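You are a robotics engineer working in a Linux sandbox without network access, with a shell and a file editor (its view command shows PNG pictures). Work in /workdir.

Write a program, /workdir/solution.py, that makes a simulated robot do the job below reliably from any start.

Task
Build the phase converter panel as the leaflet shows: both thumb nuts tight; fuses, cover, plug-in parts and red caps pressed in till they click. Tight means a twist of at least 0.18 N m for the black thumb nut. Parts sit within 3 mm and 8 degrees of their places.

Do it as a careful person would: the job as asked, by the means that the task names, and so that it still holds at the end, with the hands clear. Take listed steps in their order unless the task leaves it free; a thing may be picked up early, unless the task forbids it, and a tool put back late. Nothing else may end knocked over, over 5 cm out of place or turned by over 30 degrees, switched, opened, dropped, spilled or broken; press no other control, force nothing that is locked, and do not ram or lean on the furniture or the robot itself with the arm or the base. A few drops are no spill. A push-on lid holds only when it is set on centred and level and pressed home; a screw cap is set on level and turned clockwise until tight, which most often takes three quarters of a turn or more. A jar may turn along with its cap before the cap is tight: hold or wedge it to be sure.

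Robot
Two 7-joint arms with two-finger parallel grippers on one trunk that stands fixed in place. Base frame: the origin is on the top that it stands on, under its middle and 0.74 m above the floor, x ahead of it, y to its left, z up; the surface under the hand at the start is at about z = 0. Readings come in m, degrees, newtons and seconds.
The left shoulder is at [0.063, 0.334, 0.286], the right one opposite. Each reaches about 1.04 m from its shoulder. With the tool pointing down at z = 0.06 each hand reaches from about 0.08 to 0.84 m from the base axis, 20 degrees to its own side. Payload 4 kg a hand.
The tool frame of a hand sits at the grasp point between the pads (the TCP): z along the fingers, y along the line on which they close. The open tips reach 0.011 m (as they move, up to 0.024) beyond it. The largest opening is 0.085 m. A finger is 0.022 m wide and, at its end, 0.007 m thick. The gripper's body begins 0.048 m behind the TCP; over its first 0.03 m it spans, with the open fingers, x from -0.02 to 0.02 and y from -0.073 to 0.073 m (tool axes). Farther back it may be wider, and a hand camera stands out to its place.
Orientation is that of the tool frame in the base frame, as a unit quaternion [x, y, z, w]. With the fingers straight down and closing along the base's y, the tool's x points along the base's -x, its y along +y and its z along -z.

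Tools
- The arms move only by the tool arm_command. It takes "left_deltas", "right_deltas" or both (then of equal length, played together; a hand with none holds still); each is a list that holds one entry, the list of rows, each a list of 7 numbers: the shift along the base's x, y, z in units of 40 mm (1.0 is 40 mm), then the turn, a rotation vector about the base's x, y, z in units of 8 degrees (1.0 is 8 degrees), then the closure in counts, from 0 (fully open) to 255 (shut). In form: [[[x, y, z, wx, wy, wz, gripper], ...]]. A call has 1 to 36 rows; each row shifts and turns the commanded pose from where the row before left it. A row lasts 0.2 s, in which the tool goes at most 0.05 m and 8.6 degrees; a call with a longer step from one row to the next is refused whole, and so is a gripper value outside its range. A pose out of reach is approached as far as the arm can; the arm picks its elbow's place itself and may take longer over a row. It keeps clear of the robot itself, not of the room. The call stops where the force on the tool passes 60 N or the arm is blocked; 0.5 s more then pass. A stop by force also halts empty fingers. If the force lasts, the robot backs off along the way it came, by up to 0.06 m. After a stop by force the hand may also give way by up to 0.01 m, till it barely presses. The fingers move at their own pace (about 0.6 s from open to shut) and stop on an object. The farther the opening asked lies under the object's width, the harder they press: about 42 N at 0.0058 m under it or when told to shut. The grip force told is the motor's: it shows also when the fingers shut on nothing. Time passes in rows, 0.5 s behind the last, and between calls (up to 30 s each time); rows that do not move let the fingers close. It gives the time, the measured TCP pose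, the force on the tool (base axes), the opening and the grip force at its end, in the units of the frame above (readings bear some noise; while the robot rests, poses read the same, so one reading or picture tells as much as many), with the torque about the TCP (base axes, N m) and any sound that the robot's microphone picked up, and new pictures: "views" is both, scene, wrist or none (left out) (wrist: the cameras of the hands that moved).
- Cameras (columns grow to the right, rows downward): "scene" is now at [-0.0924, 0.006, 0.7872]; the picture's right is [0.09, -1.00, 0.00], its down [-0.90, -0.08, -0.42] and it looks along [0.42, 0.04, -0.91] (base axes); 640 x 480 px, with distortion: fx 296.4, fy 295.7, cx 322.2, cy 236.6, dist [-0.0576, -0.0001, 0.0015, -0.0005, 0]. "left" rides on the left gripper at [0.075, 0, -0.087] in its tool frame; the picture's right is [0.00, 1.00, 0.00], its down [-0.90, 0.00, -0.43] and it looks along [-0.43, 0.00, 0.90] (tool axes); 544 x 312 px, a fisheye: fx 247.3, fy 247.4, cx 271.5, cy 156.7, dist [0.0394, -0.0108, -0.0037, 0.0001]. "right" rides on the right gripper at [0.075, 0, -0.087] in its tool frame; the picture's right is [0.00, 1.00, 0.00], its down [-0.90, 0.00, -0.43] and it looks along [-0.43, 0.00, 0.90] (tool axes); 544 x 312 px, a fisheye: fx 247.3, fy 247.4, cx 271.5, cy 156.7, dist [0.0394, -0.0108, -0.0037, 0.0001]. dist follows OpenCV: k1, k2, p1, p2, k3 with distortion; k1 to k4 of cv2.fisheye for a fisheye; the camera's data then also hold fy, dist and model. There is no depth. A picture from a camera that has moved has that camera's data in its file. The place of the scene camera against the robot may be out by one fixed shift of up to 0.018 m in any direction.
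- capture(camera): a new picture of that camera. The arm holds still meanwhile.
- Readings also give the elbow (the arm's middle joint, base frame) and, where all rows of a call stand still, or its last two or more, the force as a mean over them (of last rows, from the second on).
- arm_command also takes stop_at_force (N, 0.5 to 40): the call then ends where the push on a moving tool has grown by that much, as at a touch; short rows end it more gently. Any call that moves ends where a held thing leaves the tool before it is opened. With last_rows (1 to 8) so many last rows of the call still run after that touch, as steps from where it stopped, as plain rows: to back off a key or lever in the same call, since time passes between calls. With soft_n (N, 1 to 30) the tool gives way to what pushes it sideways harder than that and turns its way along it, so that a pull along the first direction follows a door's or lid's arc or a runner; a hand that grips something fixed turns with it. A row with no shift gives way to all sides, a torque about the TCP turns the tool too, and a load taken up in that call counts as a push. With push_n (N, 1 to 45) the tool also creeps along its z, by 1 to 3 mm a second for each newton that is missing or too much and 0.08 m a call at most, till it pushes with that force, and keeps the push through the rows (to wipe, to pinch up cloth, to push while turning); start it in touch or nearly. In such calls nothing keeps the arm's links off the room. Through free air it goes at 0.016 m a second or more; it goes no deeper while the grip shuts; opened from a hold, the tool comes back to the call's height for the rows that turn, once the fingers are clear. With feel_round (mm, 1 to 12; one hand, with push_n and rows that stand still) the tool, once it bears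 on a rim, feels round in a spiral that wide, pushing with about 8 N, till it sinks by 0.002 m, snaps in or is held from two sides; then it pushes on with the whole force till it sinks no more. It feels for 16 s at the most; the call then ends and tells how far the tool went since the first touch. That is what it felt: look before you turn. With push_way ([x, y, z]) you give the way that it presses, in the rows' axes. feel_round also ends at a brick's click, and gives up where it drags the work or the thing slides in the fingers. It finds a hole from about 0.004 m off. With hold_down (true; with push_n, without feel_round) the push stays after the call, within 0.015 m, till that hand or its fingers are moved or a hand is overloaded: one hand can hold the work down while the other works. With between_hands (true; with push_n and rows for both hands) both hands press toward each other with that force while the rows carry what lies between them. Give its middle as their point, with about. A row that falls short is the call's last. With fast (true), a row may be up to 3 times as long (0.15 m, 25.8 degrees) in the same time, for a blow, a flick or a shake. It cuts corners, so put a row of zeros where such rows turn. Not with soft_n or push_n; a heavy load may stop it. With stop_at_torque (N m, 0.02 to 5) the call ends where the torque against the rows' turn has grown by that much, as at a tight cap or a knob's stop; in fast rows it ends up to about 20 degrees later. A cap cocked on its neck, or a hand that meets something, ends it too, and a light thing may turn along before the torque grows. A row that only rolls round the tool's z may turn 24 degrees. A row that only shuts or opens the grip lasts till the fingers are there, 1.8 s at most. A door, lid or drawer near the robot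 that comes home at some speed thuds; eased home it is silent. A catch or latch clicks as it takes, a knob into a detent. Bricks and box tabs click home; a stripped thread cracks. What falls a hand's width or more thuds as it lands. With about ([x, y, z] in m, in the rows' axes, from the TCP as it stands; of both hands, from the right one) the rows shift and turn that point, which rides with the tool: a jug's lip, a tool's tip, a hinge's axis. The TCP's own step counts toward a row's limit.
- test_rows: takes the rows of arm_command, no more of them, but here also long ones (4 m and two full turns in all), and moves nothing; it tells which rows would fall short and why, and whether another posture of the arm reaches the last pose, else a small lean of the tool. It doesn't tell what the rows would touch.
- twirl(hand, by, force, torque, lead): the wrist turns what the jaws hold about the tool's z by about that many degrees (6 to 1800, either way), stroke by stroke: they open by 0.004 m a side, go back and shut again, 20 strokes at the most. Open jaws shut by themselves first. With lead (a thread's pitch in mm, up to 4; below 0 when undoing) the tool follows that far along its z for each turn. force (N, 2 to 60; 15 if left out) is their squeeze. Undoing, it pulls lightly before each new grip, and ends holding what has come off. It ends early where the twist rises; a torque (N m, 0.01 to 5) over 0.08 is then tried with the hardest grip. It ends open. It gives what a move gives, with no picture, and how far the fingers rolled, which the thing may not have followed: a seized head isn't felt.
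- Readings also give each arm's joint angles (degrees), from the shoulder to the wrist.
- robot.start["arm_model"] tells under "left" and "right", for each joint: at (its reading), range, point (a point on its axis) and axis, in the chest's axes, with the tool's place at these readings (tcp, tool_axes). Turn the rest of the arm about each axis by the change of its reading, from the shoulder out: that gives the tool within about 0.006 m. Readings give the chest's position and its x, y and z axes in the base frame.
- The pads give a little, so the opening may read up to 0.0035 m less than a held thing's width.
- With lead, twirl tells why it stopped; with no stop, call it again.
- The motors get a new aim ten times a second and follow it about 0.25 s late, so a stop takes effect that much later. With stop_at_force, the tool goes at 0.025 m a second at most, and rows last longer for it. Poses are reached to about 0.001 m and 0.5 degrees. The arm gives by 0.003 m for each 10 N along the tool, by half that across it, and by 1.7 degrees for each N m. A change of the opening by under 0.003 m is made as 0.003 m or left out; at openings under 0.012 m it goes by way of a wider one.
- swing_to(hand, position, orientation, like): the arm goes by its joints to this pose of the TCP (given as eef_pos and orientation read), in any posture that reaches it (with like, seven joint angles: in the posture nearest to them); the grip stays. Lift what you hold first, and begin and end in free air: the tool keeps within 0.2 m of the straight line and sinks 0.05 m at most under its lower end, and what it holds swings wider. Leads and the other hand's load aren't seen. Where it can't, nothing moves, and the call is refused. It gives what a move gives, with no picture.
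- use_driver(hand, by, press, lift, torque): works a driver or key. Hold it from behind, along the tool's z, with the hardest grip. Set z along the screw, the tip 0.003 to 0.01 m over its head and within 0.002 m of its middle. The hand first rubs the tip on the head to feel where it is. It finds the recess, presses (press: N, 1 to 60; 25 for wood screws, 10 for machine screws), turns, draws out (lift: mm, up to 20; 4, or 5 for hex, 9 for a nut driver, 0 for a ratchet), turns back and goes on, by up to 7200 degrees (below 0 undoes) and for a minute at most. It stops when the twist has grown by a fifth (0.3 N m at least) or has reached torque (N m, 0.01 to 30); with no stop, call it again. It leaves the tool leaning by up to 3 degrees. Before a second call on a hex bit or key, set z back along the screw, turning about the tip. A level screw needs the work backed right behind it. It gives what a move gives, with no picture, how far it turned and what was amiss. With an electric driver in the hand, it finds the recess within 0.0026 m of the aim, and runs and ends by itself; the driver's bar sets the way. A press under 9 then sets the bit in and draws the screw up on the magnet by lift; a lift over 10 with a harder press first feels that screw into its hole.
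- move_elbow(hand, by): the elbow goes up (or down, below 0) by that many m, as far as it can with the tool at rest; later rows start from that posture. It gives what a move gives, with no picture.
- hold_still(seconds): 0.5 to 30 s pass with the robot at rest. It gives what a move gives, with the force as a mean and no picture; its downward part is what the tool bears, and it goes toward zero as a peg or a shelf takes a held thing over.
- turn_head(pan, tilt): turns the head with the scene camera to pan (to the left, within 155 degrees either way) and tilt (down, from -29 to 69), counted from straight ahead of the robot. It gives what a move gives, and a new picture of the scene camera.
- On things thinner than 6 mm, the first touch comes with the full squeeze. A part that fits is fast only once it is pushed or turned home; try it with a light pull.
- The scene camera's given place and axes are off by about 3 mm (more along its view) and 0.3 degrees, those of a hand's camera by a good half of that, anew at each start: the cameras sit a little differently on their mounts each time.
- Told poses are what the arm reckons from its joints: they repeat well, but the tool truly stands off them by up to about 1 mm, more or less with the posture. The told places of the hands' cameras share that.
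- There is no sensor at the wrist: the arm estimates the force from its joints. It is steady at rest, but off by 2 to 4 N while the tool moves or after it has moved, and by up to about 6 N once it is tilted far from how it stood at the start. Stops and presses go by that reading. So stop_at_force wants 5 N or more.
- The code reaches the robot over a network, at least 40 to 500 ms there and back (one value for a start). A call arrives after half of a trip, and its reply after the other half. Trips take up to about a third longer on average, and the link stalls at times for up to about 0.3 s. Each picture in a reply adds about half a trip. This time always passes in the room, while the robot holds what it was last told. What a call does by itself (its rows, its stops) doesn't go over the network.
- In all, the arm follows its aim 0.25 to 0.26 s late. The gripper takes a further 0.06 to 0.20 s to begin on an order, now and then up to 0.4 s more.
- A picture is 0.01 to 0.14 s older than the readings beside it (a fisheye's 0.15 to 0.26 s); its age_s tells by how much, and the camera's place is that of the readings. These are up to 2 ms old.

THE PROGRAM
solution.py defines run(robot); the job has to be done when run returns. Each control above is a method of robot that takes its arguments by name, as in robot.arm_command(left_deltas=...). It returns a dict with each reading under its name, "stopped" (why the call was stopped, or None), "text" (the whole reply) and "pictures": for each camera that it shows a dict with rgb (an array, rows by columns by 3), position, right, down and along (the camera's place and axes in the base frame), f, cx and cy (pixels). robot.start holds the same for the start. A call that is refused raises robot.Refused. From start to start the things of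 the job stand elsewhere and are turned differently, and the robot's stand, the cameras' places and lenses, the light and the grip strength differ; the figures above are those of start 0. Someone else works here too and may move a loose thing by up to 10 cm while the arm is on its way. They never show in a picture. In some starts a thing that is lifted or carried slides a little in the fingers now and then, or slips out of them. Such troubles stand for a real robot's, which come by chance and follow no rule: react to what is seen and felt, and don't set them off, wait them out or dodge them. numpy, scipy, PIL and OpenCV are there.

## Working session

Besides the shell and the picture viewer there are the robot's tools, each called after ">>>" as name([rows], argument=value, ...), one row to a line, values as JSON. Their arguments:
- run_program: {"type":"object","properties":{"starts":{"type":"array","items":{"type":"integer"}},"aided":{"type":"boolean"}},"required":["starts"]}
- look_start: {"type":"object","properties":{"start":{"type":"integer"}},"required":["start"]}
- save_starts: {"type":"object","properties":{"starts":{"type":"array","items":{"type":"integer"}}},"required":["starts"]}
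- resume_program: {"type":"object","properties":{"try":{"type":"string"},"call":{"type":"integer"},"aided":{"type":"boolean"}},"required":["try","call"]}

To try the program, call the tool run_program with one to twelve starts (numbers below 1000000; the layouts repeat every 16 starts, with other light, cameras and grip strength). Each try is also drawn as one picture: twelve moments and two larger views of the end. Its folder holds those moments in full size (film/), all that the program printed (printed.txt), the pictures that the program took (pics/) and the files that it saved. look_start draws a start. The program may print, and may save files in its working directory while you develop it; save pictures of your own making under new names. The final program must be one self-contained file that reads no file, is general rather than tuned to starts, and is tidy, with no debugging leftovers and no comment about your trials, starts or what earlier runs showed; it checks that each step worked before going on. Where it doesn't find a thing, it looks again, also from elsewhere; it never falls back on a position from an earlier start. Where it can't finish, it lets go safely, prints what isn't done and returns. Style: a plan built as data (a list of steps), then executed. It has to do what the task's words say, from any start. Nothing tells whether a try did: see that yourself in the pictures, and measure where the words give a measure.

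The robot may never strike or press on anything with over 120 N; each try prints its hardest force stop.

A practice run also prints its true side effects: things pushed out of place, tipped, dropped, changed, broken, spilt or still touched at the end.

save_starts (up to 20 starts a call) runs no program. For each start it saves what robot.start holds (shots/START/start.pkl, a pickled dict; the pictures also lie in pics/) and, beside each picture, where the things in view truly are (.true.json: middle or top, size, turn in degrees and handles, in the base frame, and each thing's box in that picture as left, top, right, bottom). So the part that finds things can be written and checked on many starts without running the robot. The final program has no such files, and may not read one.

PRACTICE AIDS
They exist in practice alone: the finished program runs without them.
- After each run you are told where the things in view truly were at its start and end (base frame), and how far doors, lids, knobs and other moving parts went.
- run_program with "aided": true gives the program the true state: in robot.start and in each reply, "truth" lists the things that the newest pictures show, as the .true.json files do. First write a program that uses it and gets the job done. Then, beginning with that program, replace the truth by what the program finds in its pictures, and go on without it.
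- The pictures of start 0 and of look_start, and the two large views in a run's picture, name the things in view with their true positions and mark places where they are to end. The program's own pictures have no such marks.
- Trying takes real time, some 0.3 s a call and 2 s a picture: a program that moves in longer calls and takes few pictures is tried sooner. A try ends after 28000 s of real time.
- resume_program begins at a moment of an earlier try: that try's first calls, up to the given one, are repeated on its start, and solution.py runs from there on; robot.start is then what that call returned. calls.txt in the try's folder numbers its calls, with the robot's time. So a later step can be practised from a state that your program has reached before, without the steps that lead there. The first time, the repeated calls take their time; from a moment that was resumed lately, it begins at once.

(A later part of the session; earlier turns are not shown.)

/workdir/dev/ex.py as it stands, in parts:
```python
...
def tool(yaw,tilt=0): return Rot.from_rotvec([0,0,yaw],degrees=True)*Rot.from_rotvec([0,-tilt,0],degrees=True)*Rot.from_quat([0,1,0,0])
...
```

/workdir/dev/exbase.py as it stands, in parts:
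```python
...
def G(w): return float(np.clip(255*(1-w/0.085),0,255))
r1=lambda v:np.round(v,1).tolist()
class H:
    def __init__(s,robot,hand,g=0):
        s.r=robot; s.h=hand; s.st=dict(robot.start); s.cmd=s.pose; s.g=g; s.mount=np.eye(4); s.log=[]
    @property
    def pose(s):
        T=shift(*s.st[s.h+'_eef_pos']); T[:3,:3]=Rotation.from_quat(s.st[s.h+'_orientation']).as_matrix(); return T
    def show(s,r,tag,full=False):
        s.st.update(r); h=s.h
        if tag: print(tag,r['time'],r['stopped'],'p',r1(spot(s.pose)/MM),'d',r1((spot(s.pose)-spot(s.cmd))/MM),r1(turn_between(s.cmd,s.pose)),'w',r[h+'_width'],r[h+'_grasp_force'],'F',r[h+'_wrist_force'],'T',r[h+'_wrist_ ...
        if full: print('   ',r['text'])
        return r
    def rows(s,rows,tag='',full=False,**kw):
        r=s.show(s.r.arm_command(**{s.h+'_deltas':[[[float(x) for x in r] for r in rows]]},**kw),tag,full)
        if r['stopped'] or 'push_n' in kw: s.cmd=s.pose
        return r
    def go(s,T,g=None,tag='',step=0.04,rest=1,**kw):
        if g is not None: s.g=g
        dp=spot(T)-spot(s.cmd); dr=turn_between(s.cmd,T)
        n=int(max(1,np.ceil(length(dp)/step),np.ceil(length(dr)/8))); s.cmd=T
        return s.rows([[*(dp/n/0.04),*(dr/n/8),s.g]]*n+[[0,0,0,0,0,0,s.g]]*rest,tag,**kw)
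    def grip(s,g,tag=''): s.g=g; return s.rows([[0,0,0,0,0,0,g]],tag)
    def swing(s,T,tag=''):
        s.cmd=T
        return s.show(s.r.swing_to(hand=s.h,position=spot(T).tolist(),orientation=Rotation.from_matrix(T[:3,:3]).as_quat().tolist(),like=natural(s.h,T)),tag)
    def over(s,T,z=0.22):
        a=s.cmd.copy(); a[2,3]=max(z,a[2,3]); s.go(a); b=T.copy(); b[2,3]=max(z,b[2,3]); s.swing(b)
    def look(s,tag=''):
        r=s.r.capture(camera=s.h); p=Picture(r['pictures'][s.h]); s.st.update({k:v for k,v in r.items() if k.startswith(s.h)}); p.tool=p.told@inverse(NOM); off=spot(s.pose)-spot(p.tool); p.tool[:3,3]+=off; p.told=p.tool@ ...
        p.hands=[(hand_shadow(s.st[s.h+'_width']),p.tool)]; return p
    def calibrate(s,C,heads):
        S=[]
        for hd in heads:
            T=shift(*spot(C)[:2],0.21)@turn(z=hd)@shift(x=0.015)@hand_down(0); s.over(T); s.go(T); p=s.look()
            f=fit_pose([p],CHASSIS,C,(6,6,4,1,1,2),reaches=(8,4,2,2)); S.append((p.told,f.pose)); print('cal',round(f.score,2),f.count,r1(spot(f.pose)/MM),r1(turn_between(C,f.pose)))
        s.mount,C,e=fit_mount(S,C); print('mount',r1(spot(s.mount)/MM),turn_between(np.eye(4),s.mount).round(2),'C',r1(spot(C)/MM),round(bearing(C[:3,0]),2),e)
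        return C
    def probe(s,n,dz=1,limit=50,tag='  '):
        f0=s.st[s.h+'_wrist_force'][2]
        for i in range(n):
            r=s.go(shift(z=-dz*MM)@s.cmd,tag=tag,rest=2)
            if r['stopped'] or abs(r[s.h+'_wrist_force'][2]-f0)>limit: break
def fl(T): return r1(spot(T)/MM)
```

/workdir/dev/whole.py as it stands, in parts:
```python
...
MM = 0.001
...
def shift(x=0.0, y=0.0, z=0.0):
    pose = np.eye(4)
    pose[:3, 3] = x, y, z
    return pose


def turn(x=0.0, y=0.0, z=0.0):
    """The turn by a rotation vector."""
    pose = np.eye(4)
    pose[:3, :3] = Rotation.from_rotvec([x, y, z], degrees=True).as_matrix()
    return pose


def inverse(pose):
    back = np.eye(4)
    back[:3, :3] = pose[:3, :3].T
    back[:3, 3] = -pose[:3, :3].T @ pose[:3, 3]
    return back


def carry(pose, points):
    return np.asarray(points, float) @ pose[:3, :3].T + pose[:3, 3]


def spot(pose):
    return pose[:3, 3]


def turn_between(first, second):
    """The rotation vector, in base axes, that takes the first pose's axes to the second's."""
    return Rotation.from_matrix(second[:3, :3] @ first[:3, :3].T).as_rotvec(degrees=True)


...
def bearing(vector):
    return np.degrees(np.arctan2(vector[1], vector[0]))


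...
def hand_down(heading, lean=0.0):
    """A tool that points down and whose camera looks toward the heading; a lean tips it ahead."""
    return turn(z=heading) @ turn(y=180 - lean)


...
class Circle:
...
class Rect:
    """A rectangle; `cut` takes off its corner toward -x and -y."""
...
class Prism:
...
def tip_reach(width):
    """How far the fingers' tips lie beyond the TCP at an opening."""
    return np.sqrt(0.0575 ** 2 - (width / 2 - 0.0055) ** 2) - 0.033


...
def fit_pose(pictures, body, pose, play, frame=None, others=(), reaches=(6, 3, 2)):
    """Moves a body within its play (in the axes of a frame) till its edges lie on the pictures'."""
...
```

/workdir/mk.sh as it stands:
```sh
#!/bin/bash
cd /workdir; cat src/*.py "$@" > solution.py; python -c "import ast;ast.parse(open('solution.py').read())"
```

View /workdir/pics/a.png

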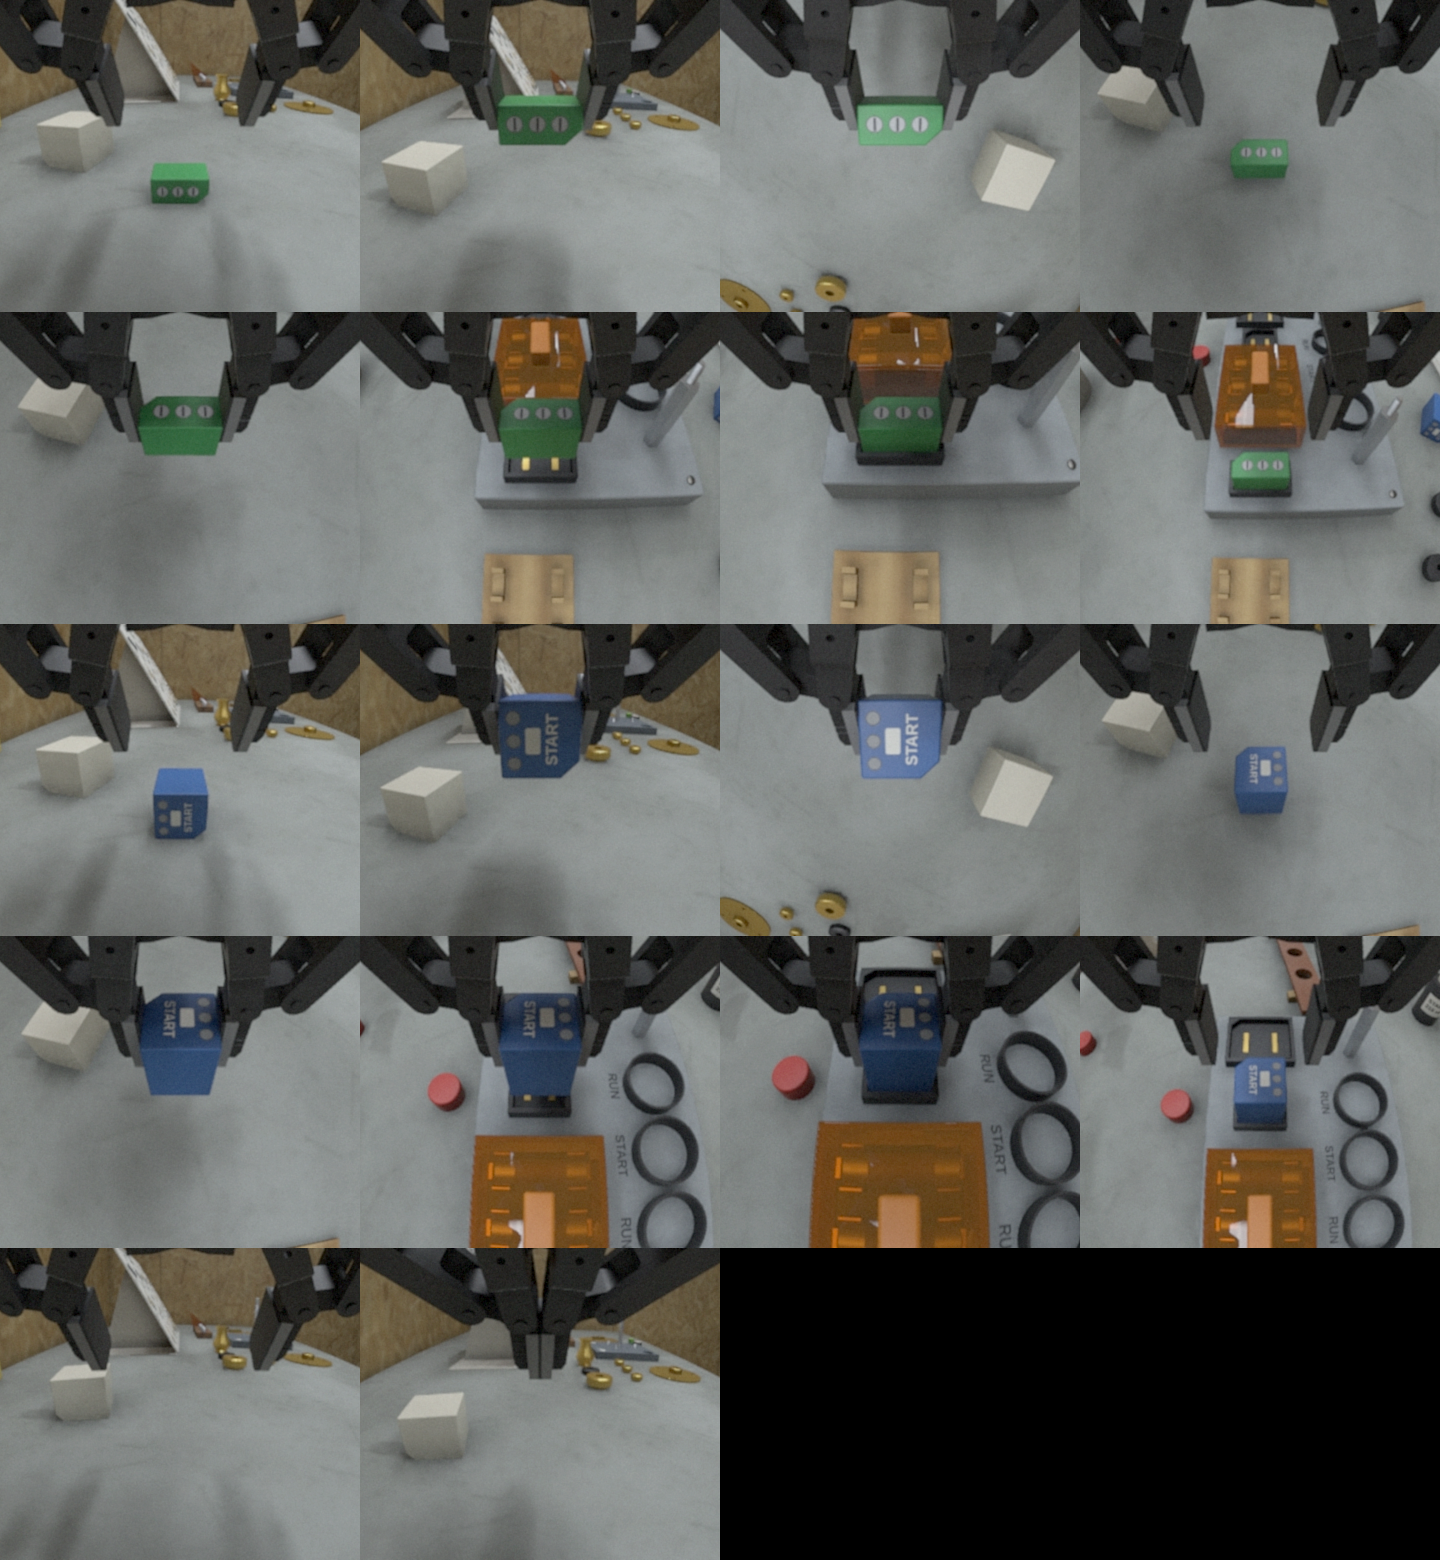

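```bash
cd /workdir; python - <<'E'
s=open('dev/exbase.py').read()
s=s.replace("r=s.r.capture(camera=s.h); p=","r=s.rows([[0,0,0,0,0,0,s.g]],views='wrist'); p=")
s=s.replace("s.log.append(","s.offs.append(r1(off/MM)); s.log.append(").replace("s.log=[]","s.log=[]; s.offs=[]")
s=s.replace("        if full: print","        elif r['stopped'] or 'heard' in r: print('!!',r['time'],r['stopped'],r.get('heard'),fl(s.pose),r[h+'_width'])\n        if full: print")
s=s.replace("r=s.go(shift(z=-dz*MM)@s.cmd,tag=tag,rest=2)","r=s.go(shift(z=-dz*MM)@s.cmd,rest=2); print('  z',fl(s.pose)[2],'d',r1((spot(s.pose)-spot(s.cmd))/MM),'F',r[s.h+'_wrist_force'])")
open('dev/exbase.py','w').write(s)
E
cat > dev/e4.py <<'E'
def held_fit(R,body,held,tag):
    p=R.look(tag); f=fit_pose([p],body,p.tool@held,(3,1,3,1,5,1),frame=p.tool@shift(*spot(held))); print('held',round(f.score,2),fl(held),fl(inverse(p.tool)@f.pose),r1(turn_between(held,inverse(p.tool)@f.pose)))
def run(robot):
    R=H(robot,'right',0); R.mount=shift(.0008,.0005,-.0003)@turn(.13,-.07,-.06)
    C=shift(0.3219,-0.0004,0)@turn(z=-89.54)
    name,w,d,h,col,x,y,a,sx,off=('contactor',44,54,55,'cream',.4743,-.4866,-106,-112,(0,3))
    body=[Prism(Rect(w,d,cut=6),-h/2,h/2,col)]; tip=tip_reach(d*MM); print('==',name)
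    P=shift(x,y,w/2000)@turn(z=a+180)@turn(y=-90)
    for k in range(3):
        T=shift(*spot(P)[:2],max(0.004,w*MM-0.028)+tip)@hand_down(bearing(-P[:3,2])); R.over(T); R.go(shift(z=.05)@T,0); p=R.look('cont')
        f=max((fit_pose([p],body,shift(dx,dy)@P@turn(x=b),(9,9,0,0,0,8),reaches=(12,6,3,2)) for dx in (-.01,0,.01) for dy in (-.01,0,.01) for b in (-15,0,15)),key=lambda f:f.score); P=f.pose; print(f.score,fl(P),bearing(P[:3,2]))
        T=shift(*spot(P)[:2],max(0.004,w*MM-0.028)+tip)@hand_down(bearing(-P[:3,2])); R.go(shift(z=.05)@T); R.go(T); R.grip(255,'grip'); held=inverse(T)@P
        r=R.go(shift(z=.18)@T,tag='lift',full=k==0)
        if r['right_width']>0.04: break
    P=shift(.37,-.42,w/2000)@turn(z=-90)@turn(y=-90); T=P@inverse(held)
    R.over(T); R.go(shift(z=.01)@T); R.go(T,tag='put'); R.grip(G((d+20)*MM)); R.go(shift(z=.12)@T)
    k=-max(0,(38*1.414-w/2-h/2)/2); tx=max(k,10-w/2); tz=max(k,10-h/2)
    o=hand_down(-90,42); T=shift(*carry(P,[tx*MM,0,tz*MM]))@o@shift(z=-tip)
    R.swing(shift(z=.10)@T); R.go(shift(z=0.02)@T@shift(z=-.05),tag='pre'); p=R.look(name+' label')
    f=fit_pose([p],body,P,(4,4,0,0,0,4)); print('fit',f.score,fl(f.pose)); P=f.pose
    T=shift(*carry(P,[tx*MM,0,tz*MM]))@hand_down(bearing(-P[:3,2]),42)@shift(z=-tip)
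    R.go(T@shift(z=-.03)); R.go(T,tag='at'); R.grip(255,'grip'); held=inverse(T)@P
    R.go(shift(z=.08)@T); R.look(name+' leaned held')
    P=shift(.37,-.42,h/2000)@turn(z=90); T=P@inverse(held)
    R.go(shift(z=.08)@T,tag='turned'); held_fit(R,body,held,'turned')
    R.go(shift(z=.01)@T); R.go(T,tag='put'); R.grip(G((d+20)*MM)); R.go(T@shift(z=-.06)); R.go(shift(z=.08)@R.cmd)
    T=P@shift(z=max(0.012,h*MM-0.028)-h/2000+tip)@hand_down(180)
    R.over(T); R.go(shift(z=.06)@T); p=R.look(name+' standing'); f=fit_pose([p],body,P,(4,4,0,0,0,4)); print('fit',f.score,fl(f.pose),bearing(f.pose[:3,0])); held=inverse(T)@P; P=f.pose
    T=P@inverse(held); R.go(T); R.grip(255,'grip'); R.go(shift(z=.06)@T); held_fit(R,body,held,'held')
    S=C@shift((sx+off[0])*MM,(-40+off[1])*MM,0.033+h/2000)@inverse(held)
    R.over(S); R.go(shift(z=0.03)@S); R.look(name+' over'); R.go(shift(z=0.012)@S,tag='hover'); R.probe(8,2,12)
    R.rows([[0,0,0,0,0,0,255]]*2,'feel',push_n=40,feel_round=4,full=True); R.look(name+' in')
    R.go(shift(z=0.001)@R.pose,G((d+12)*MM),'open',rest=3); R.go(shift(z=0.06)@S); R.look(name+' done')
    R.over(shift(0.3,-0.5,0.25)@hand_down(-45)); print(R.offs)
    L=H(robot,'left',0); L.st.update(R.st); L.cmd=L.pose
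    C=L.calibrate(C,(60,-20,-100,-180))
    for col,x,y,sx,off in (('steel',.539,.387,-52,0),('black',.512,.197,0,1.5),('steel',.347,.442,52,0)):
        body=[Prism(Circle(20),0,67,col),Prism(Circle(11),67,86.5,'cream')]; print('== cap',col)
        T=shift(x,y,0.043+tip_reach(.04))@hand_down(-60); L.over(T); L.go(shift(z=.08)@T,0); p=L.look(col)
        f=fit_pose([p],body,shift(x,y,0),(5,5,0,0,0,0)); print('fit',f.score,fl(f.pose)); P=f.pose@turn(z=-89.5); held=inverse(T)@shift(x,y,0)@turn(z=-60+90)@turn(z=-90)
        T=shift(*spot(P)[:2],T[2,3])@hand_down(-60); L.go(T,G(.065)); L.grip(255,'grip'); held=inverse(T)@shift(*spot(P))@turn(z=-60); L.go(shift(z=.13)@T); held_fit(L,body,held,'held')
        S=C@shift((sx+off)*MM,0.046,0.030)@inverse(held)
        L.over(S); L.go(shift(z=0.03)@S); L.look('over'); L.go(shift(z=0.016)@S,tag='hover'); L.probe(12,2,10); L.look('in')
        L.go(shift(z=0.000)@L.pose,G(.055),'open',rest=3); L.go(shift(z=0.08)@S); L.look('done')
    print(L.offs)
E
./mk.sh dev/models0.py dev/exbase.py dev/e4.py
```

```text
(no output)
```

>>> resume_program(try="011_start8", call=305, aided=true)

```text
start 8: the program ran to its end; ended at 943 s after 158 calls; force stops 0; side effects: none; picture: runs/012_start8/film.png
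truly, at the start (base frame, m): panel chassis middle [0.322, -0.001, 0.056], turned -89.0 degrees; run capacitor middle [0.539, 0.387, 0.044], turned 123.0 degrees; start capacitor middle [0.512, 0.197, 0.044], turned -24.0 degrees; run capacitor middle [0.347, 0.442, 0.044], turned -90.0 degrees; brown clamp strap middle [0.328, 0.286, 0.016], turned -82.0 degrees; red terminal cap middle [0.057, 0.136, 0.009], turned -26.0 degrees; red terminal cap middle [0.203, 0.055, 0.009], turned -96.0 degrees; red terminal cap middle [0.467, 0.291, 0.009], turned -21.0 degrees; black thumb nut middle [0.471, -0.145, 0.008], turned 176.0 degrees; black thumb nut middle [0.447, -0.207, 0.008], turned 14.0 degrees; white contactor middle [0.474, -0.487, 0.022], turned -8.0 degrees; blue start relay middle [0.498, -0.041, 0.017], turned -22.0 degrees; green terminal block middle [0.41, -0.302, 0.01], turned 147.0 degrees; cartridge fuse middle [0.14, 0.013, 0.007], turned 166.0 degrees; cartridge fuse middle [0.367, -0.214, 0.007], turned 30.0 degrees; cartridge fuse middle [0.327, -0.352, 0.007], turned -116.0 degrees
truly, at the end (base frame, m): panel chassis middle [0.322, -0.001, 0.056], turned -89.0 degrees; run capacitor middle [0.368, 0.051, 0.074], turned 96.0 degrees; start capacitor middle [0.439, 0.103, 0.02], turned -171.0 degrees; run capacitor middle [0.369, -0.053, 0.074], turned -119.0 degrees; brown clamp strap middle [0.328, 0.286, 0.016], turned -82.0 degrees; red terminal cap middle [0.057, 0.136, 0.009], turned -26.0 degrees; red terminal cap middle [0.203, 0.055, 0.009], turned -96.0 degrees; red terminal cap middle [0.467, 0.291, 0.009], turned -21.0 degrees; black thumb nut middle [0.471, -0.145, 0.008], turned 176.0 degrees; black thumb nut middle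 [0.447, -0.207, 0.008], turned 14.0 degrees; white contactor middle [0.333, -0.374, 0.028], turned 88.0 degrees; blue start relay middle [0.281, 0.047, 0.056], turned -89.0 degrees; green terminal block middle [0.533, -0.132, 0.01], turned 133.0 degrees; orange fuse cover middle [0.282, -0.045, 0.054], turned -89.0 degrees; fuse cradle middle [0.275, -0.245, 0.008], turned -90.0 degrees; knurled capital nut middle [0.275, -0.675, 0.01], turned 90.0 degrees
{}
!! 874.0 stopped in row 4 (left hand): the held thing left the tool; the commanded pose is now the measured one None [511.8, 196.8, 188.3] 0.0
held 0.03 [0.0, 0.0, 65.6] [-1.4, 0.2, 64.7] [0.6, -3.5, 0.0]
hover 881.7 None p [367.8, -1.8, 111.3] d [0.2, -0.2, -0.3] [0.1, -0.1, 0.1] w 0.0 36.2 F [-0.6, -0.7, 0.0] T [-0.02, -0.31, 0.05] {}
  z 109.6 d [0.2, -0.2, -0.0] F [0.4, -1.8, -0.3]
  z 107.3 d [0.4, -0.2, -0.3] F [1.1, -1.6, 1.2]
  z 105.5 d [0.4, -0.5, -0.1] F [-0.6, 0.0, 1.1]
  z 103.4 d [0.3, -0.3, -0.2] F [-0.3, 0.3, 0.2]
  z 101.6 d [0.2, -0.1, -0.0] F [-1.5, 0.4, 0.0]
  z 99.4 d [0.3, -0.1, -0.2] F [-0.9, -0.1, -0.1]
  z 97.5 d [0.3, -0.1, -0.1] F [-0.6, -1.8, -0.1]
  z 95.7 d [0.2, -0.2, 0.1] F [-0.7, -1.6, -0.2]
  z 93.7 d [0.3, -0.4, 0.1] F [-1.0, -0.7, -0.2]
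  z 91.6 d [0.6, -0.4, -0.0] F [-0.3, -1.4, -0.6]
  z 89.7 d [0.4, -0.3, 0.1] F [-0.9, -1.5, 0.2]
  z 87.6 d [0.3, -0.4, -0.0] F [-0.7, -1.0, 0.0]
open 899.6 None p [367.9, -2.0, 87.6] d [0.0, 0.0, 0.0] [0.0, 0.0, 0.0] w 0.0547 0.0 F [-0.7, -1.0, -0.1] T [-0.1, -0.37, 0.06] {}
== cap steel
fit 0.5680986189272125 [347.3, 442.0, -0.0]
grip 912.8 None p [347.2, 442.1, 65.6] d [-0.1, 0.1, -0.0] [0.0, 0.3, 0.1] w 0.0397 46.2 F [-0.6, -1.6, -0.4] T [0.07, -0.21, 0.13] {}
held 0.4 [0.0, 0.0, 65.6] [-0.7, 0.2, 64.0] [-0.3, -0.7, -0.0]
hover 924.3 None p [368.4, -52.2, 111.4] d [0.3, -0.1, -0.2] [-0.2, -0.1, 0.2] w 0.0397 45.8 F [-0.7, 0.3, 0.4] T [-0.19, -0.23, 0.01] {}
  z 109.0 d [0.1, -0.1, -0.6] F [-0.7, -2.6, -0.7]
  z 108.0 d [0.4, -0.0, 0.4] F [-1.2, -2.2, -1.4]
  z 105.6 d [0.3, -0.1, -0.0] F [-1.1, -1.5, -1.9]
  z 103.7 d [0.4, -0.1, 0.1] F [-0.8, -2.0, -2.0]
  z 101.4 d [-0.0, 0.1, -0.2] F [-1.1, -2.2, -0.7]
  z 99.6 d [0.1, 0.3, -0.0] F [-0.1, -1.6, -0.4]
  z 97.5 d [-0.0, -0.1, -0.1] F [-1.0, -1.3, -0.7]
  z 95.8 d [0.1, -0.2, 0.2] F [-2.5, -2.2, 0.3]
  z 95.7 d [0.2, -0.3, 2.1] F [-2.8, -1.6, 3.8]
  z 95.7 d [0.4, -0.5, 4.1] F [-3.3, -0.8, 7.6]
  z 95.7 d [0.3, -0.5, 6.1] F [-2.8, 0.1, 11.1]
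open 941.0 None p [368.2, -52.5, 95.6] d [-0.3, 0.1, -0.1] [0.0, 0.0, 0.0] w 0.0557 0.1 F [-1.4, -1.1, -2.1] T [0.01, -0.27, -0.15] {}
[[-0.0, -0.0, -0.2], [-0.0, -0.6, 0.2], [-0.4, -0.4, 0.2], [-0.1, -0.3, 0.3], [0.2, -0.3, 0.4], [0.1, -0.4, 0.1], [-0.2, -0.6, 0.2], [-0.2, -0.5, 0.1], [-0.0, -0.5, 0.0], [-0.4, -0.6, -0.0], [-0.3, -0.5, 0.1], [0.3, -0.4, -0.0], [-0.1, -0.7, -0.0], [0.2, -0.6, 0.0], [-0.0, -0.6, 0.0], [-0.2, -0.5, -0.5], [-0.0, -0.5, 0.3], [-0.4, -0.7, 0.3], [-0.1, -0.6, 0.2]]
```

```bash
cd /workdir; cut -c1-400 runs/012_start8/printed.txt | sed 's/ None p / /; s/ T \[[^]]*\]//' | grep -v '^left_\|^right_\|^chest\|^head' | head -88; tail -1 runs/012_start8/calls.txt
```

```text
== contactor
0.954056047768763 [474.3, -486.1, 22.0] -105.7178565411458
grip 635.4 [474.4, -486.6, 36.3] d [0.1, -0.5, -0.0] [0.0, 0.2, 0.1] w 0.0541 45.1 F [0.1, -1.9, -1.3] {}
lift 637.3 [473.8, -486.0, 216.7] d [-0.5, 0.1, 0.4] [0.1, 0.2, 0.1] w 0.0541 45.5 F [-1.7, -2.2, -3.0] {}
    time: 637.3
right joints allow a turn about the tool's z of: [150.0, -320.0]
put 651.8 [370.2, -420.1, 36.2] d [0.2, -0.1, -0.1] [-0.1, -0.1, -0.2] w 0.0541 45.0 F [-1.3, -3.0, -2.4] {}
pre 660.5 [369.4, -374.9, 92.2] d [-0.6, 0.2, 0.1] [-0.2, -0.1, 0.0] w 0.0744 0.1 F [-3.5, -4.3, -1.0] {}
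fit 0.9862758123396341 [370.0, -420.6, 22.0]
at 663.7 [369.6, -409.3, 34.7] d [-0.5, -0.2, -0.3] [-0.1, -0.0, -0.1] w 0.0744 0.0 F [-1.3, -2.0, 0.5] {}
grip 665.5 [369.8, -408.9, 34.8] d [-0.3, 0.2, -0.2] [-0.1, -0.0, -0.1] w 0.0541 46.0 F [-2.1, -2.0, 1.3] {}
turned 673.2 [370.5, -406.7, 119.3] d [0.5, 0.3, 0.3] [-0.2, -0.1, -0.0] w 0.0541 46.0 F [-2.7, -1.4, -4.1] {}
held 0.89 [0.2, 0.0, 17.3] [-0.9, 0.7, 17.3] [0.3, 0.6, -0.1]
put 676.6 [369.6, -407.5, 39.5] d [-0.4, -0.5, 0.5] [-0.2, -0.0, -0.1] w 0.0541 45.5 F [-3.1, -0.4, -3.2] {}
fit 0.0 [370.0, -419.9, 27.5] 89.97593513052442
grip 699.7 [369.7, -420.2, 47.3] d [-0.3, -0.3, -0.0] [-0.2, 0.0, 0.2] w 0.0 36.8 F [0.2, -3.0, 0.8] {}
held 0.0 [0.0, 0.0, 19.8] [-0.1, -0.0, 19.8] [-0.0, 0.1, 0.0]
hover 720.8 [283.9, 111.2, 92.0] d [-0.1, -0.1, -0.3] [-0.0, -0.0, -0.1] w 0.0 37.2 F [-2.3, 0.0, -0.1] {}
  z 90.3 d [-0.1, -0.1, -0.0] F [-1.9, -0.2, -0.7]
  z 88.3 d [-0.1, 0.0, -0.0] F [-1.4, -1.6, 0.3]
  z 86.3 d [-0.1, -0.1, -0.0] F [-1.1, -2.3, -1.8]
  z 84.2 d [0.2, -0.1, -0.1] F [0.8, -1.3, 0.2]
  z 82.0 d [0.1, 0.2, -0.3] F [-0.5, -1.3, 0.1]
  z 80.1 d [0.2, 0.3, -0.2] F [0.8, -3.0, 2.0]
  z 78.5 d [0.3, 0.4, 0.2] F [0.2, -2.0, 1.2]
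  z 76.0 d [0.3, 0.4, -0.3] F [-1.0, -2.7, 1.5]
feel 749.4 [284.6, 111.9, 57.1] d [0.6, 0.6, -19.2] [0.4, -0.2, -0.3] w 0.0 37.1 F [0.8, 2.2, 7.5] {'the right tool went since the first touch': [-0.0001, -0.0001, 0.0]}
    time: 749.4
right joints allow a turn about the tool's z of: [70.0, -360.0]
the right tool went since the first touch: [-0.0001, -0.0001, 0.0]
open 752.3 [282.1, 109.0, 52.4] d [-2.5, -2.9, -5.7] [-0.2, 0.2, 0.3] w 0.0648 0.0 F [-1.6, -3.8, 0.3] {}
[[0.6, -1.3, 0.5], [0.2, -1.0, 0.8], [0.5, -1.2, 0.7], [0.2, -1.0, 0.1], [0.1, -1.5, 0.3], [0.4, -1.3, 0.2], [0.6, -0.9, 0.3], [0.3, -1.1, 0.3], [0.1, -1.0, 0.1]]
cal 0.71 1394 [323.0, -2.0, 1.0] [0.1, 0.1, 0.1]
cal 0.69 1479 [320.3, -2.0, 1.5] [0.2, 0.2, 0.1]
cal 0.56 1432 [319.9, 0.3, 0.8] [0.2, 0.4, 0.1]
cal 0.58 1637 [322.2, 1.2, 1.0] [0.0, 0.2, 0.1]
mount [1.6, -0.1, 1.2] [-0.03  0.05  0.  ] C [321.6, -0.6, 0.0] -89.42 1.0137386356101563
== cap steel
fit 0.6333317221908928 [538.8, 387.1, -0.0]
grip 834.4 [538.5, 387.3, 65.5] d [-0.3, 0.2, -0.1] [-0.0, 0.2, 0.2] w 0.04 45.6 F [-0.3, -1.3, -0.5] {}
held 0.15 [0.0, 0.0, 65.6] [-1.9, -0.6, 67.0] [0.3, -0.3, 0.0]
hover 844.7 [366.8, 51.9, 111.5] d [-0.3, 0.0, -0.1] [-0.0, -0.0, -0.1] w 0.0397 45.7 F [-0.6, -2.5, -1.0] {}
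  z 109.3 d [-0.1, -0.3, -0.3] F [-2.1, -0.2, -0.7]
  z 107.6 d [-0.3, -0.2, -0.0] F [-1.1, 0.4, -1.6]
  z 105.5 d [-0.3, -0.1, -0.1] F [-2.0, -1.9, -1.4]
  z 103.2 d [0.1, -0.3, -0.4] F [-0.9, -0.7, -1.9]
  z 101.4 d [-0.3, -0.1, -0.2] F [-0.6, -0.9, -1.7]
  z 99.3 d [-0.1, -0.5, -0.3] F [0.6, -2.0, -1.2]
  z 97.3 d [0.0, -0.4, -0.3] F [-0.8, -1.9, -1.8]
  z 95.4 d [0.0, -0.2, -0.2] F [-1.1, -1.8, -0.9]
  z 95.4 d [0.2, -0.3, 1.8] F [-1.7, -0.8, 4.5]
  z 95.4 d [0.5, -0.5, 3.8] F [-0.5, -0.1, 8.5]
  z 95.4 d [0.6, -0.5, 5.8] F [0.0, -0.5, 14.1]
open 861.3 [367.7, 51.4, 95.3] d [0.0, 0.1, -0.1] [0.0, 0.0, 0.0] w 0.0557 0.0 F [0.1, -1.3, 0.9] {}
== cap black
fit 0.8877609258931956 [511.7, 196.8, -0.0]
grip 872.6 [511.6, 197.1, 65.7] d [-0.1, 0.3, 0.1] [0.2, 0.1, 0.1] w 0.04 45.5 F [1.2, -0.7, -0.1] {}
!! 874.0 stopped in row 4 (left hand): the held thing left the tool; the commanded pose is now the measured one None [511.8, 196.8, 188.3] 0.0
held 0.03 [0.0, 0.0, 65.6] [-1.4, 0.2, 64.7] [0.6, -3.5, 0.0]
hover 881.7 [367.8, -1.8, 111.3] d [0.2, -0.2, -0.3] [0.1, -0.1, 0.1] w 0.0 36.2 F [-0.6, -0.7, 0.0] {}
  z 109.6 d [0.2, -0.2, -0.0] F [0.4, -1.8, -0.3]
  z 107.3 d [0.4, -0.2, -0.3] F [1.1, -1.6, 1.2]
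  z 105.5 d [0.4, -0.5, -0.1] F [-0.6, 0.0, 1.1]
  z 103.4 d [0.3, -0.3, -0.2] F [-0.3, 0.3, 0.2]
  z 101.6 d [0.2, -0.1, -0.0] F [-1.5, 0.4, 0.0]
  z 99.4 d [0.3, -0.1, -0.2] F [-0.9, -0.1, -0.1]
  z 97.5 d [0.3, -0.1, -0.1] F [-0.6, -1.8, -0.1]
  z 95.7 d [0.2, -0.2, 0.1] F [-0.7, -1.6, -0.2]
  z 93.7 d [0.3, -0.4, 0.1] F [-1.0, -0.7, -0.2]
  z 91.6 d [0.6, -0.4, -0.0] F [-0.3, -1.4, -0.6]
  z 89.7 d [0.4, -0.3, 0.1] F [-0.9, -1.5, 0.2]
  z 87.6 d [0.3, -0.4, -0.0] F [-0.7, -1.0, 0.0]
open 899.6 [367.9, -2.0, 87.6] d [0.0, 0.0, 0.0] [0.0, 0.0, 0.0] w 0.0547 0.0 F [-0.7, -1.0, -0.1] {}
== cap steel
fit 0.5680986189272125 [347.3, 442.0, -0.0]
grip 912.8 [347.2, 442.1, 65.6] d [-0.1, 0.1, -0.0] [0.0, 0.3, 0.1] w 0.0397 46.2 F [-0.6, -1.6, -0.4] {}
held 0.4 [0.0, 0.0, 65.6] [-0.7, 0.2, 64.0] [-0.3, -0.7, -0.0]
hover 924.3 [368.4, -52.2, 111.4] d [0.3, -0.1, -0.2] [-0.2, -0.1, 0.2] w 0.0397 45.8 F [-0.7, 0.3, 0.4] {}
  z 109.0 d [0.1, -0.1, -0.6] F [-0.7, -2.6, -0.7]
  z 108.0 d [0.4, -0.0, 0.4] F [-1.2, -2.2, -1.4]
  z 105.6 d [0.3, -0.1, -0.0] F [-1.1, -1.5, -1.9]
  z 103.7 d [0.4, -0.1, 0.1] F [-0.8, -2.0, -2.0]
  z 101.4 d [-0.0, 0.1, -0.2] F [-1.1, -2.2, -0.7]
  z 99.6 d [0.1, 0.3, -0.0] F [-0.1, -1.6, -0.4]
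  z 97.5 d [-0.0, -0.1, -0.1] F [-1.0, -1.3, -0.7]
  z 95.8 d [0.1, -0.2, 0.2] F [-2.5, -2.2, 0.3]
  z 95.7 d [0.2, -0.3, 2.1] F [-2.8, -1.6, 3.8]
  z 95.7 d [0.4, -0.5, 4.1] F [-3.3, -0.8, 7.6]
463 943.1 s arm_command
```

View /workdir/runs/012_start8/film.png

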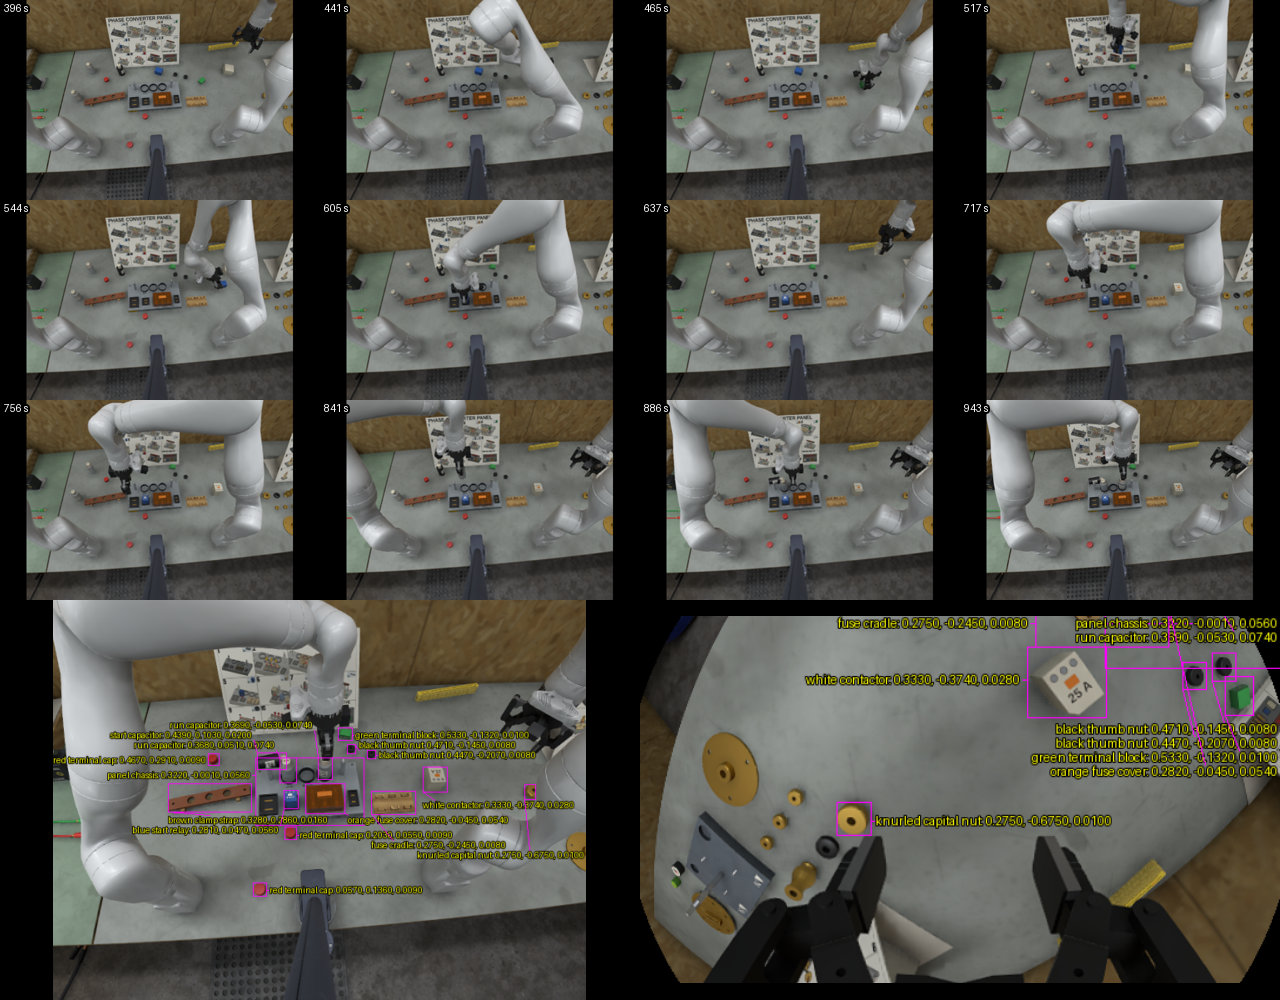

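```bash
cd /workdir
cat > dev/e5.py <<'E'
def held_fit(R,body,held,tag):
    p=R.look(tag); f=fit_pose([p],body,p.tool@held,(3,1,3,1,5,1),frame=p.tool@shift(*spot(held))); print('held',round(f.score,2),fl(held),fl(inverse(p.tool)@f.pose),r1(turn_between(held,inverse(p.tool)@f.pose))); return inverse(p.tool)@f.pose
def pick(L,name,body,x,y,z,w,hd,dx=0,yaw=None,lift=0.13):
    for k in range(4):
        T=shift(x,y,z+tip_reach(w))@hand_down(hd); L.over(T); L.go(shift(z=.08)@T,0); p=L.look(name)
        t=min((t for t in L.st['truth'] if name in t['name'] and t['centre'][2]<0.05),key=lambda t:np.hypot(t['centre'][0]-x,t['centre'][1]-y))
        if t['tilt']>5: print('tilted',t); return None
        if np.hypot(t['centre'][0]-x,t['centre'][1]-y)>0.01: x,y=t['centre'][:2]; print('moved'); continue
        f=fit_pose([p],body,shift(*t['centre'][:2],0)@turn(z=hd if yaw is None else t['yaw']),(5,5,0,0,0,0 if yaw is None else 3)); print('fit',name,round(f.score,2),fl(f.pose),t['centre']); P=f.pose
        T=P@shift(dx,0,z+tip_reach(w))@hand_down(0); L.go(shift(z=.05)@T); L.go(T,G(w+.025)); L.grip(255,'grip'); held=inverse(T)@P; r=L.go(shift(z=lift)@T,step=0.02)
        if r[L.h+'_width']>0.01: return held
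def run(robot):
    C=shift(0.252,-0.062,0)@turn(z=-90)
    R=H(robot,'right',0); R.swing(shift(0.3,-0.55,0.3)@hand_down(-45))
    L=H(robot,'left',0)
    C=L.calibrate(C,(60,-20,-100,-180))
    for name,col,x,y,sx,off in (('run cap','steel',.387,.22,-52,0),('start cap','black',.325,.292,0,2),('run cap','steel',.425,.043,52,0)):
        body=[Prism(Circle(20),0,67,col),Prism(Circle(11),67,86.5,'cream')]
        held=pick(L,name,body,x,y,0.043,.04,-60)
        if held is None: continue
        L.look('held'); S=C@shift((sx+off)*MM,0.046,0.030)@inverse(held)
        L.over(S); L.go(shift(z=0.03)@S); L.look('over'); L.go(shift(z=0.016)@S,tag='hover')
        if off: L.probe(12,2,10)
        else: L.go(shift(z=-0.004)@S,tag='down',stop_at_force=8)
        L.go(L.pose,G(.055),'open',rest=3); L.go(shift(z=0.08)@S); L.look('done')
    strap=[Prism(Rect(236,36),12,20,'brown',[Circle(11.7,x) for x in (-52,0,52)]+[Circle(3.5,x) for x in (-104,104)])]
    held=pick(L,'strap',strap,.191,.254,0.006,.036,-68,dx=0.026,yaw=1,lift=0.08); h2=held_fit(L,strap,held,'strap held')
    S=C@shift(0,0.046,0.097-0.012)@inverse(held); L.over(S); L.go(shift(z=0.04)@S); L.look('over'); L.go(shift(z=0.024)@S,tag='hover'); L.probe(16,2,12); L.look('in')
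    L.go(L.pose,G(.05),'open',rest=3); L.go(shift(z=0.08)@S); L.look('done')
    nut=[Prism(Circle(13),0,16,'black',[Circle(3)])]
    for x,y,sx,off in ((.386,-.086,-104,0),(.37,-.245,104,1.5)):
        held=pick(L,'nut',nut,x,y,0.003,.026,-90); held_fit(L,nut,held,'nut')
        S=C@shift((sx+off)*MM,0.046,0.105)@inverse(held); L.over(S); L.go(shift(z=0.04)@S); L.look('over'); L.go(shift(z=0.011)@S,tag='hover'); L.probe(12,1,6); L.look('on')
        for k in range(3):
            r=L.show(robot.twirl(hand='left',by=1800,force=25,torque=0.25,lead=1.0),'twirl'); L.cmd=L.pose; L.g=G(r['left_width'])
            print(r['text'].split('head pan')[-1])
            if r['stopped']: break
        L.look('nut'); L.go(shift(z=0.06)@L.cmd); L.look('done')
E
./mk.sh dev/models0.py dev/exbase.py dev/e5.py
```

```text
(no output)
```

>>> run_program(starts=[11], aided=true)

```text
start 11: the program crashed; ended at 241 s after 121 calls; force stops 0; side effects: none; picture: runs/013_start11/film.png
truly, at the start (base frame, m): panel chassis middle [0.252, -0.062, 0.056], turned -90.0 degrees; run capacitor middle [0.387, 0.22, 0.044], turned 4.0 degrees; start capacitor middle [0.325, 0.292, 0.044], turned -110.0 degrees; run capacitor middle [0.425, 0.043, 0.044], turned -8.0 degrees; brown clamp strap middle [0.191, 0.254, 0.016], turned -68.0 degrees; red terminal cap middle [0.424, 0.419, 0.009], turned -81.0 degrees; red terminal cap middle [0.405, 0.312, 0.009], turned 109.0 degrees; red terminal cap middle [0.3, 0.145, 0.009], turned -126.0 degrees; black thumb nut middle [0.37, -0.245, 0.008], turned -81.0 degrees; black thumb nut middle [0.386, -0.086, 0.008], turned 109.0 degrees; white contactor middle [0.555, -0.429, 0.022], turned 50.0 degrees; blue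 start relay middle [0.3, -0.451, 0.017], turned -91.0 degrees; green terminal block middle [0.306, -0.265, 0.01], turned -128.0 degrees; cartridge fuse middle [0.481, -0.351, 0.007], turned -100.0 degrees; cartridge fuse middle [0.403, -0.309, 0.007], turned 42.0 degrees; cartridge fuse middle [0.3, -0.351, 0.007], turned -34.0 degrees
truly, at the end (base frame, m): panel chassis middle [0.252, -0.062, 0.056], turned -90.0 degrees; run capacitor middle [0.298, -0.011, 0.074], turned -26.0 degrees; start capacitor middle [0.297, -0.062, 0.074], turned -139.0 degrees; run capacitor middle [0.297, -0.115, 0.074], turned -46.0 degrees; brown clamp strap middle [0.191, 0.254, 0.016], turned -68.0 degrees; red terminal cap middle [0.424, 0.419, 0.009], turned -81.0 degrees; red terminal cap middle [0.405, 0.312, 0.009], turned 109.0 degrees; red terminal cap middle [0.3, 0.145, 0.009], turned -126.0 degrees; black thumb nut middle [0.37, -0.245, 0.008], turned -81.0 degrees; black thumb nut middle [0.386, -0.086, 0.008], turned 109.0 degrees; white contactor middle [0.555, -0.429, 0.022], turned 50.0 degrees; blue start relay middle [0.3, -0.451, 0.017], turned -91.0 degrees; green terminal block middle [0.306, -0.265, 0.01], turned -128.0 degrees; cartridge fuse middle [0.481, -0.351, 0.007], turned -100.0 degrees; cartridge fuse middle [0.403, -0.309, 0.007], turned 42.0 degrees; cartridge fuse middle [0.3, -0.351, 0.007], turned -34.0 degrees
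 stopped in row 6 (left hand): the held thing left the tool; the commanded pose is now the measured one None [425.2, 42.5, 172.9] 0.0
fit run cap 0.64 [425.8, 42.7, -0.0] [0.426, 0.042, 0.044]
grip 150.3 None p [425.9, 43.2, 65.5] d [0.1, 0.5, -0.1] [-0.2, -0.1, 0.3] w 0.0396 42.0 F [0.9, -0.6, -1.8] T [0.16, 0.27, 0.02] {}
hover 162.1 None p [297.4, -113.6, 111.3] d [0.3, 0.3, -0.3] [-0.0, -0.0, 0.1] w 0.0396 41.4 F [1.7, 0.4, -1.9] T [-0.2, 0.36, 0.12] {}
down 164.1 None p [297.6, -114.3, 95.2] d [0.5, -0.4, 3.6] [-0.1, -0.1, 0.1] w 0.0396 41.7 F [1.5, 1.9, 5.0] T [-0.09, 0.37, 0.19] {}
open 165.7 None p [297.7, -114.5, 94.7] d [0.1, -0.2, -0.5] [0.0, 0.0, 0.0] w 0.0554 0.1 F [2.8, 0.1, -1.7] T [-0.09, 0.48, 0.12] {}
fit strap 0.6 [190.7, 253.5, 0.0] [0.191, 0.254, 0.016]
grip 182.4 None p [201.2, 228.4, 133.1] d [0.8, -1.0, 104.0] [-0.1, 0.3, -0.1] w 0.0 33.5 F [0.0, 0.2, -1.8] T [-0.08, 0.24, 0.06] {}
fit strap 0.61 [190.8, 253.4, 0.0] [0.191, 0.254, 0.016]
grip 201.5 None p [200.5, 228.6, 135.0] d [-0.1, -0.7, 105.9] [-0.0, 0.2, 0.2] w 0.0 33.9 F [1.7, 0.7, -1.1] T [-0.04, 0.42, -0.06] {}
fit strap 0.6 [190.8, 253.0, 0.0] [0.191, 0.254, 0.016]
grip 217.5 None p [201.0, 228.6, 134.1] d [0.4, -0.3, 105.0] [-0.1, 0.1, 0.0] w 0.0 33.6 F [0.7, 0.6, -1.3] T [-0.09, 0.46, -0.08] {}
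fit strap 0.61 [190.8, 253.5, 0.0] [0.191, 0.254, 0.016]
grip 236.9 None p [200.7, 229.2, 134.7] d [0.1, -0.2, 105.6] [0.1, 0.3, 0.0] w 0.0 33.1 F [0.7, 2.3, -1.8] T [-0.18, 0.26, -0.12] {}
Traceback (most recent call last):
  File "solution.py", line 574, in run
    held=pick(L,'strap',strap,.191,.254,0.006,.036,-68,dx=0.026,yaw=1,lift=0.08); h2=held_fit(L,strap,held,'strap held')
                                                                                     ~~~~~~~~^^^^^^^^^^^^^^^^^^^^^^^^^^^
  File "solution.py", line 549, in held_fit
    p=R.look(tag); f=fit_pose([p],body,p.tool@held,(3,1,3,1,5,1),frame=p.tool@shift(*spot(held))); print('held',round(f.score,2),fl(held),fl(inverse(p.tool)@f.pose),r1(turn_between(held,inverse(p.tool)@f.pose))); return inverse(p.tool)@f.pose
                                       ~~~~~~^~~~~
ValueError: matmul: Input operand 1 does not have enough dimensions (has 0, gufunc core with signature (n?,k),(k,m?)->(n?,m?) requires 1)
```

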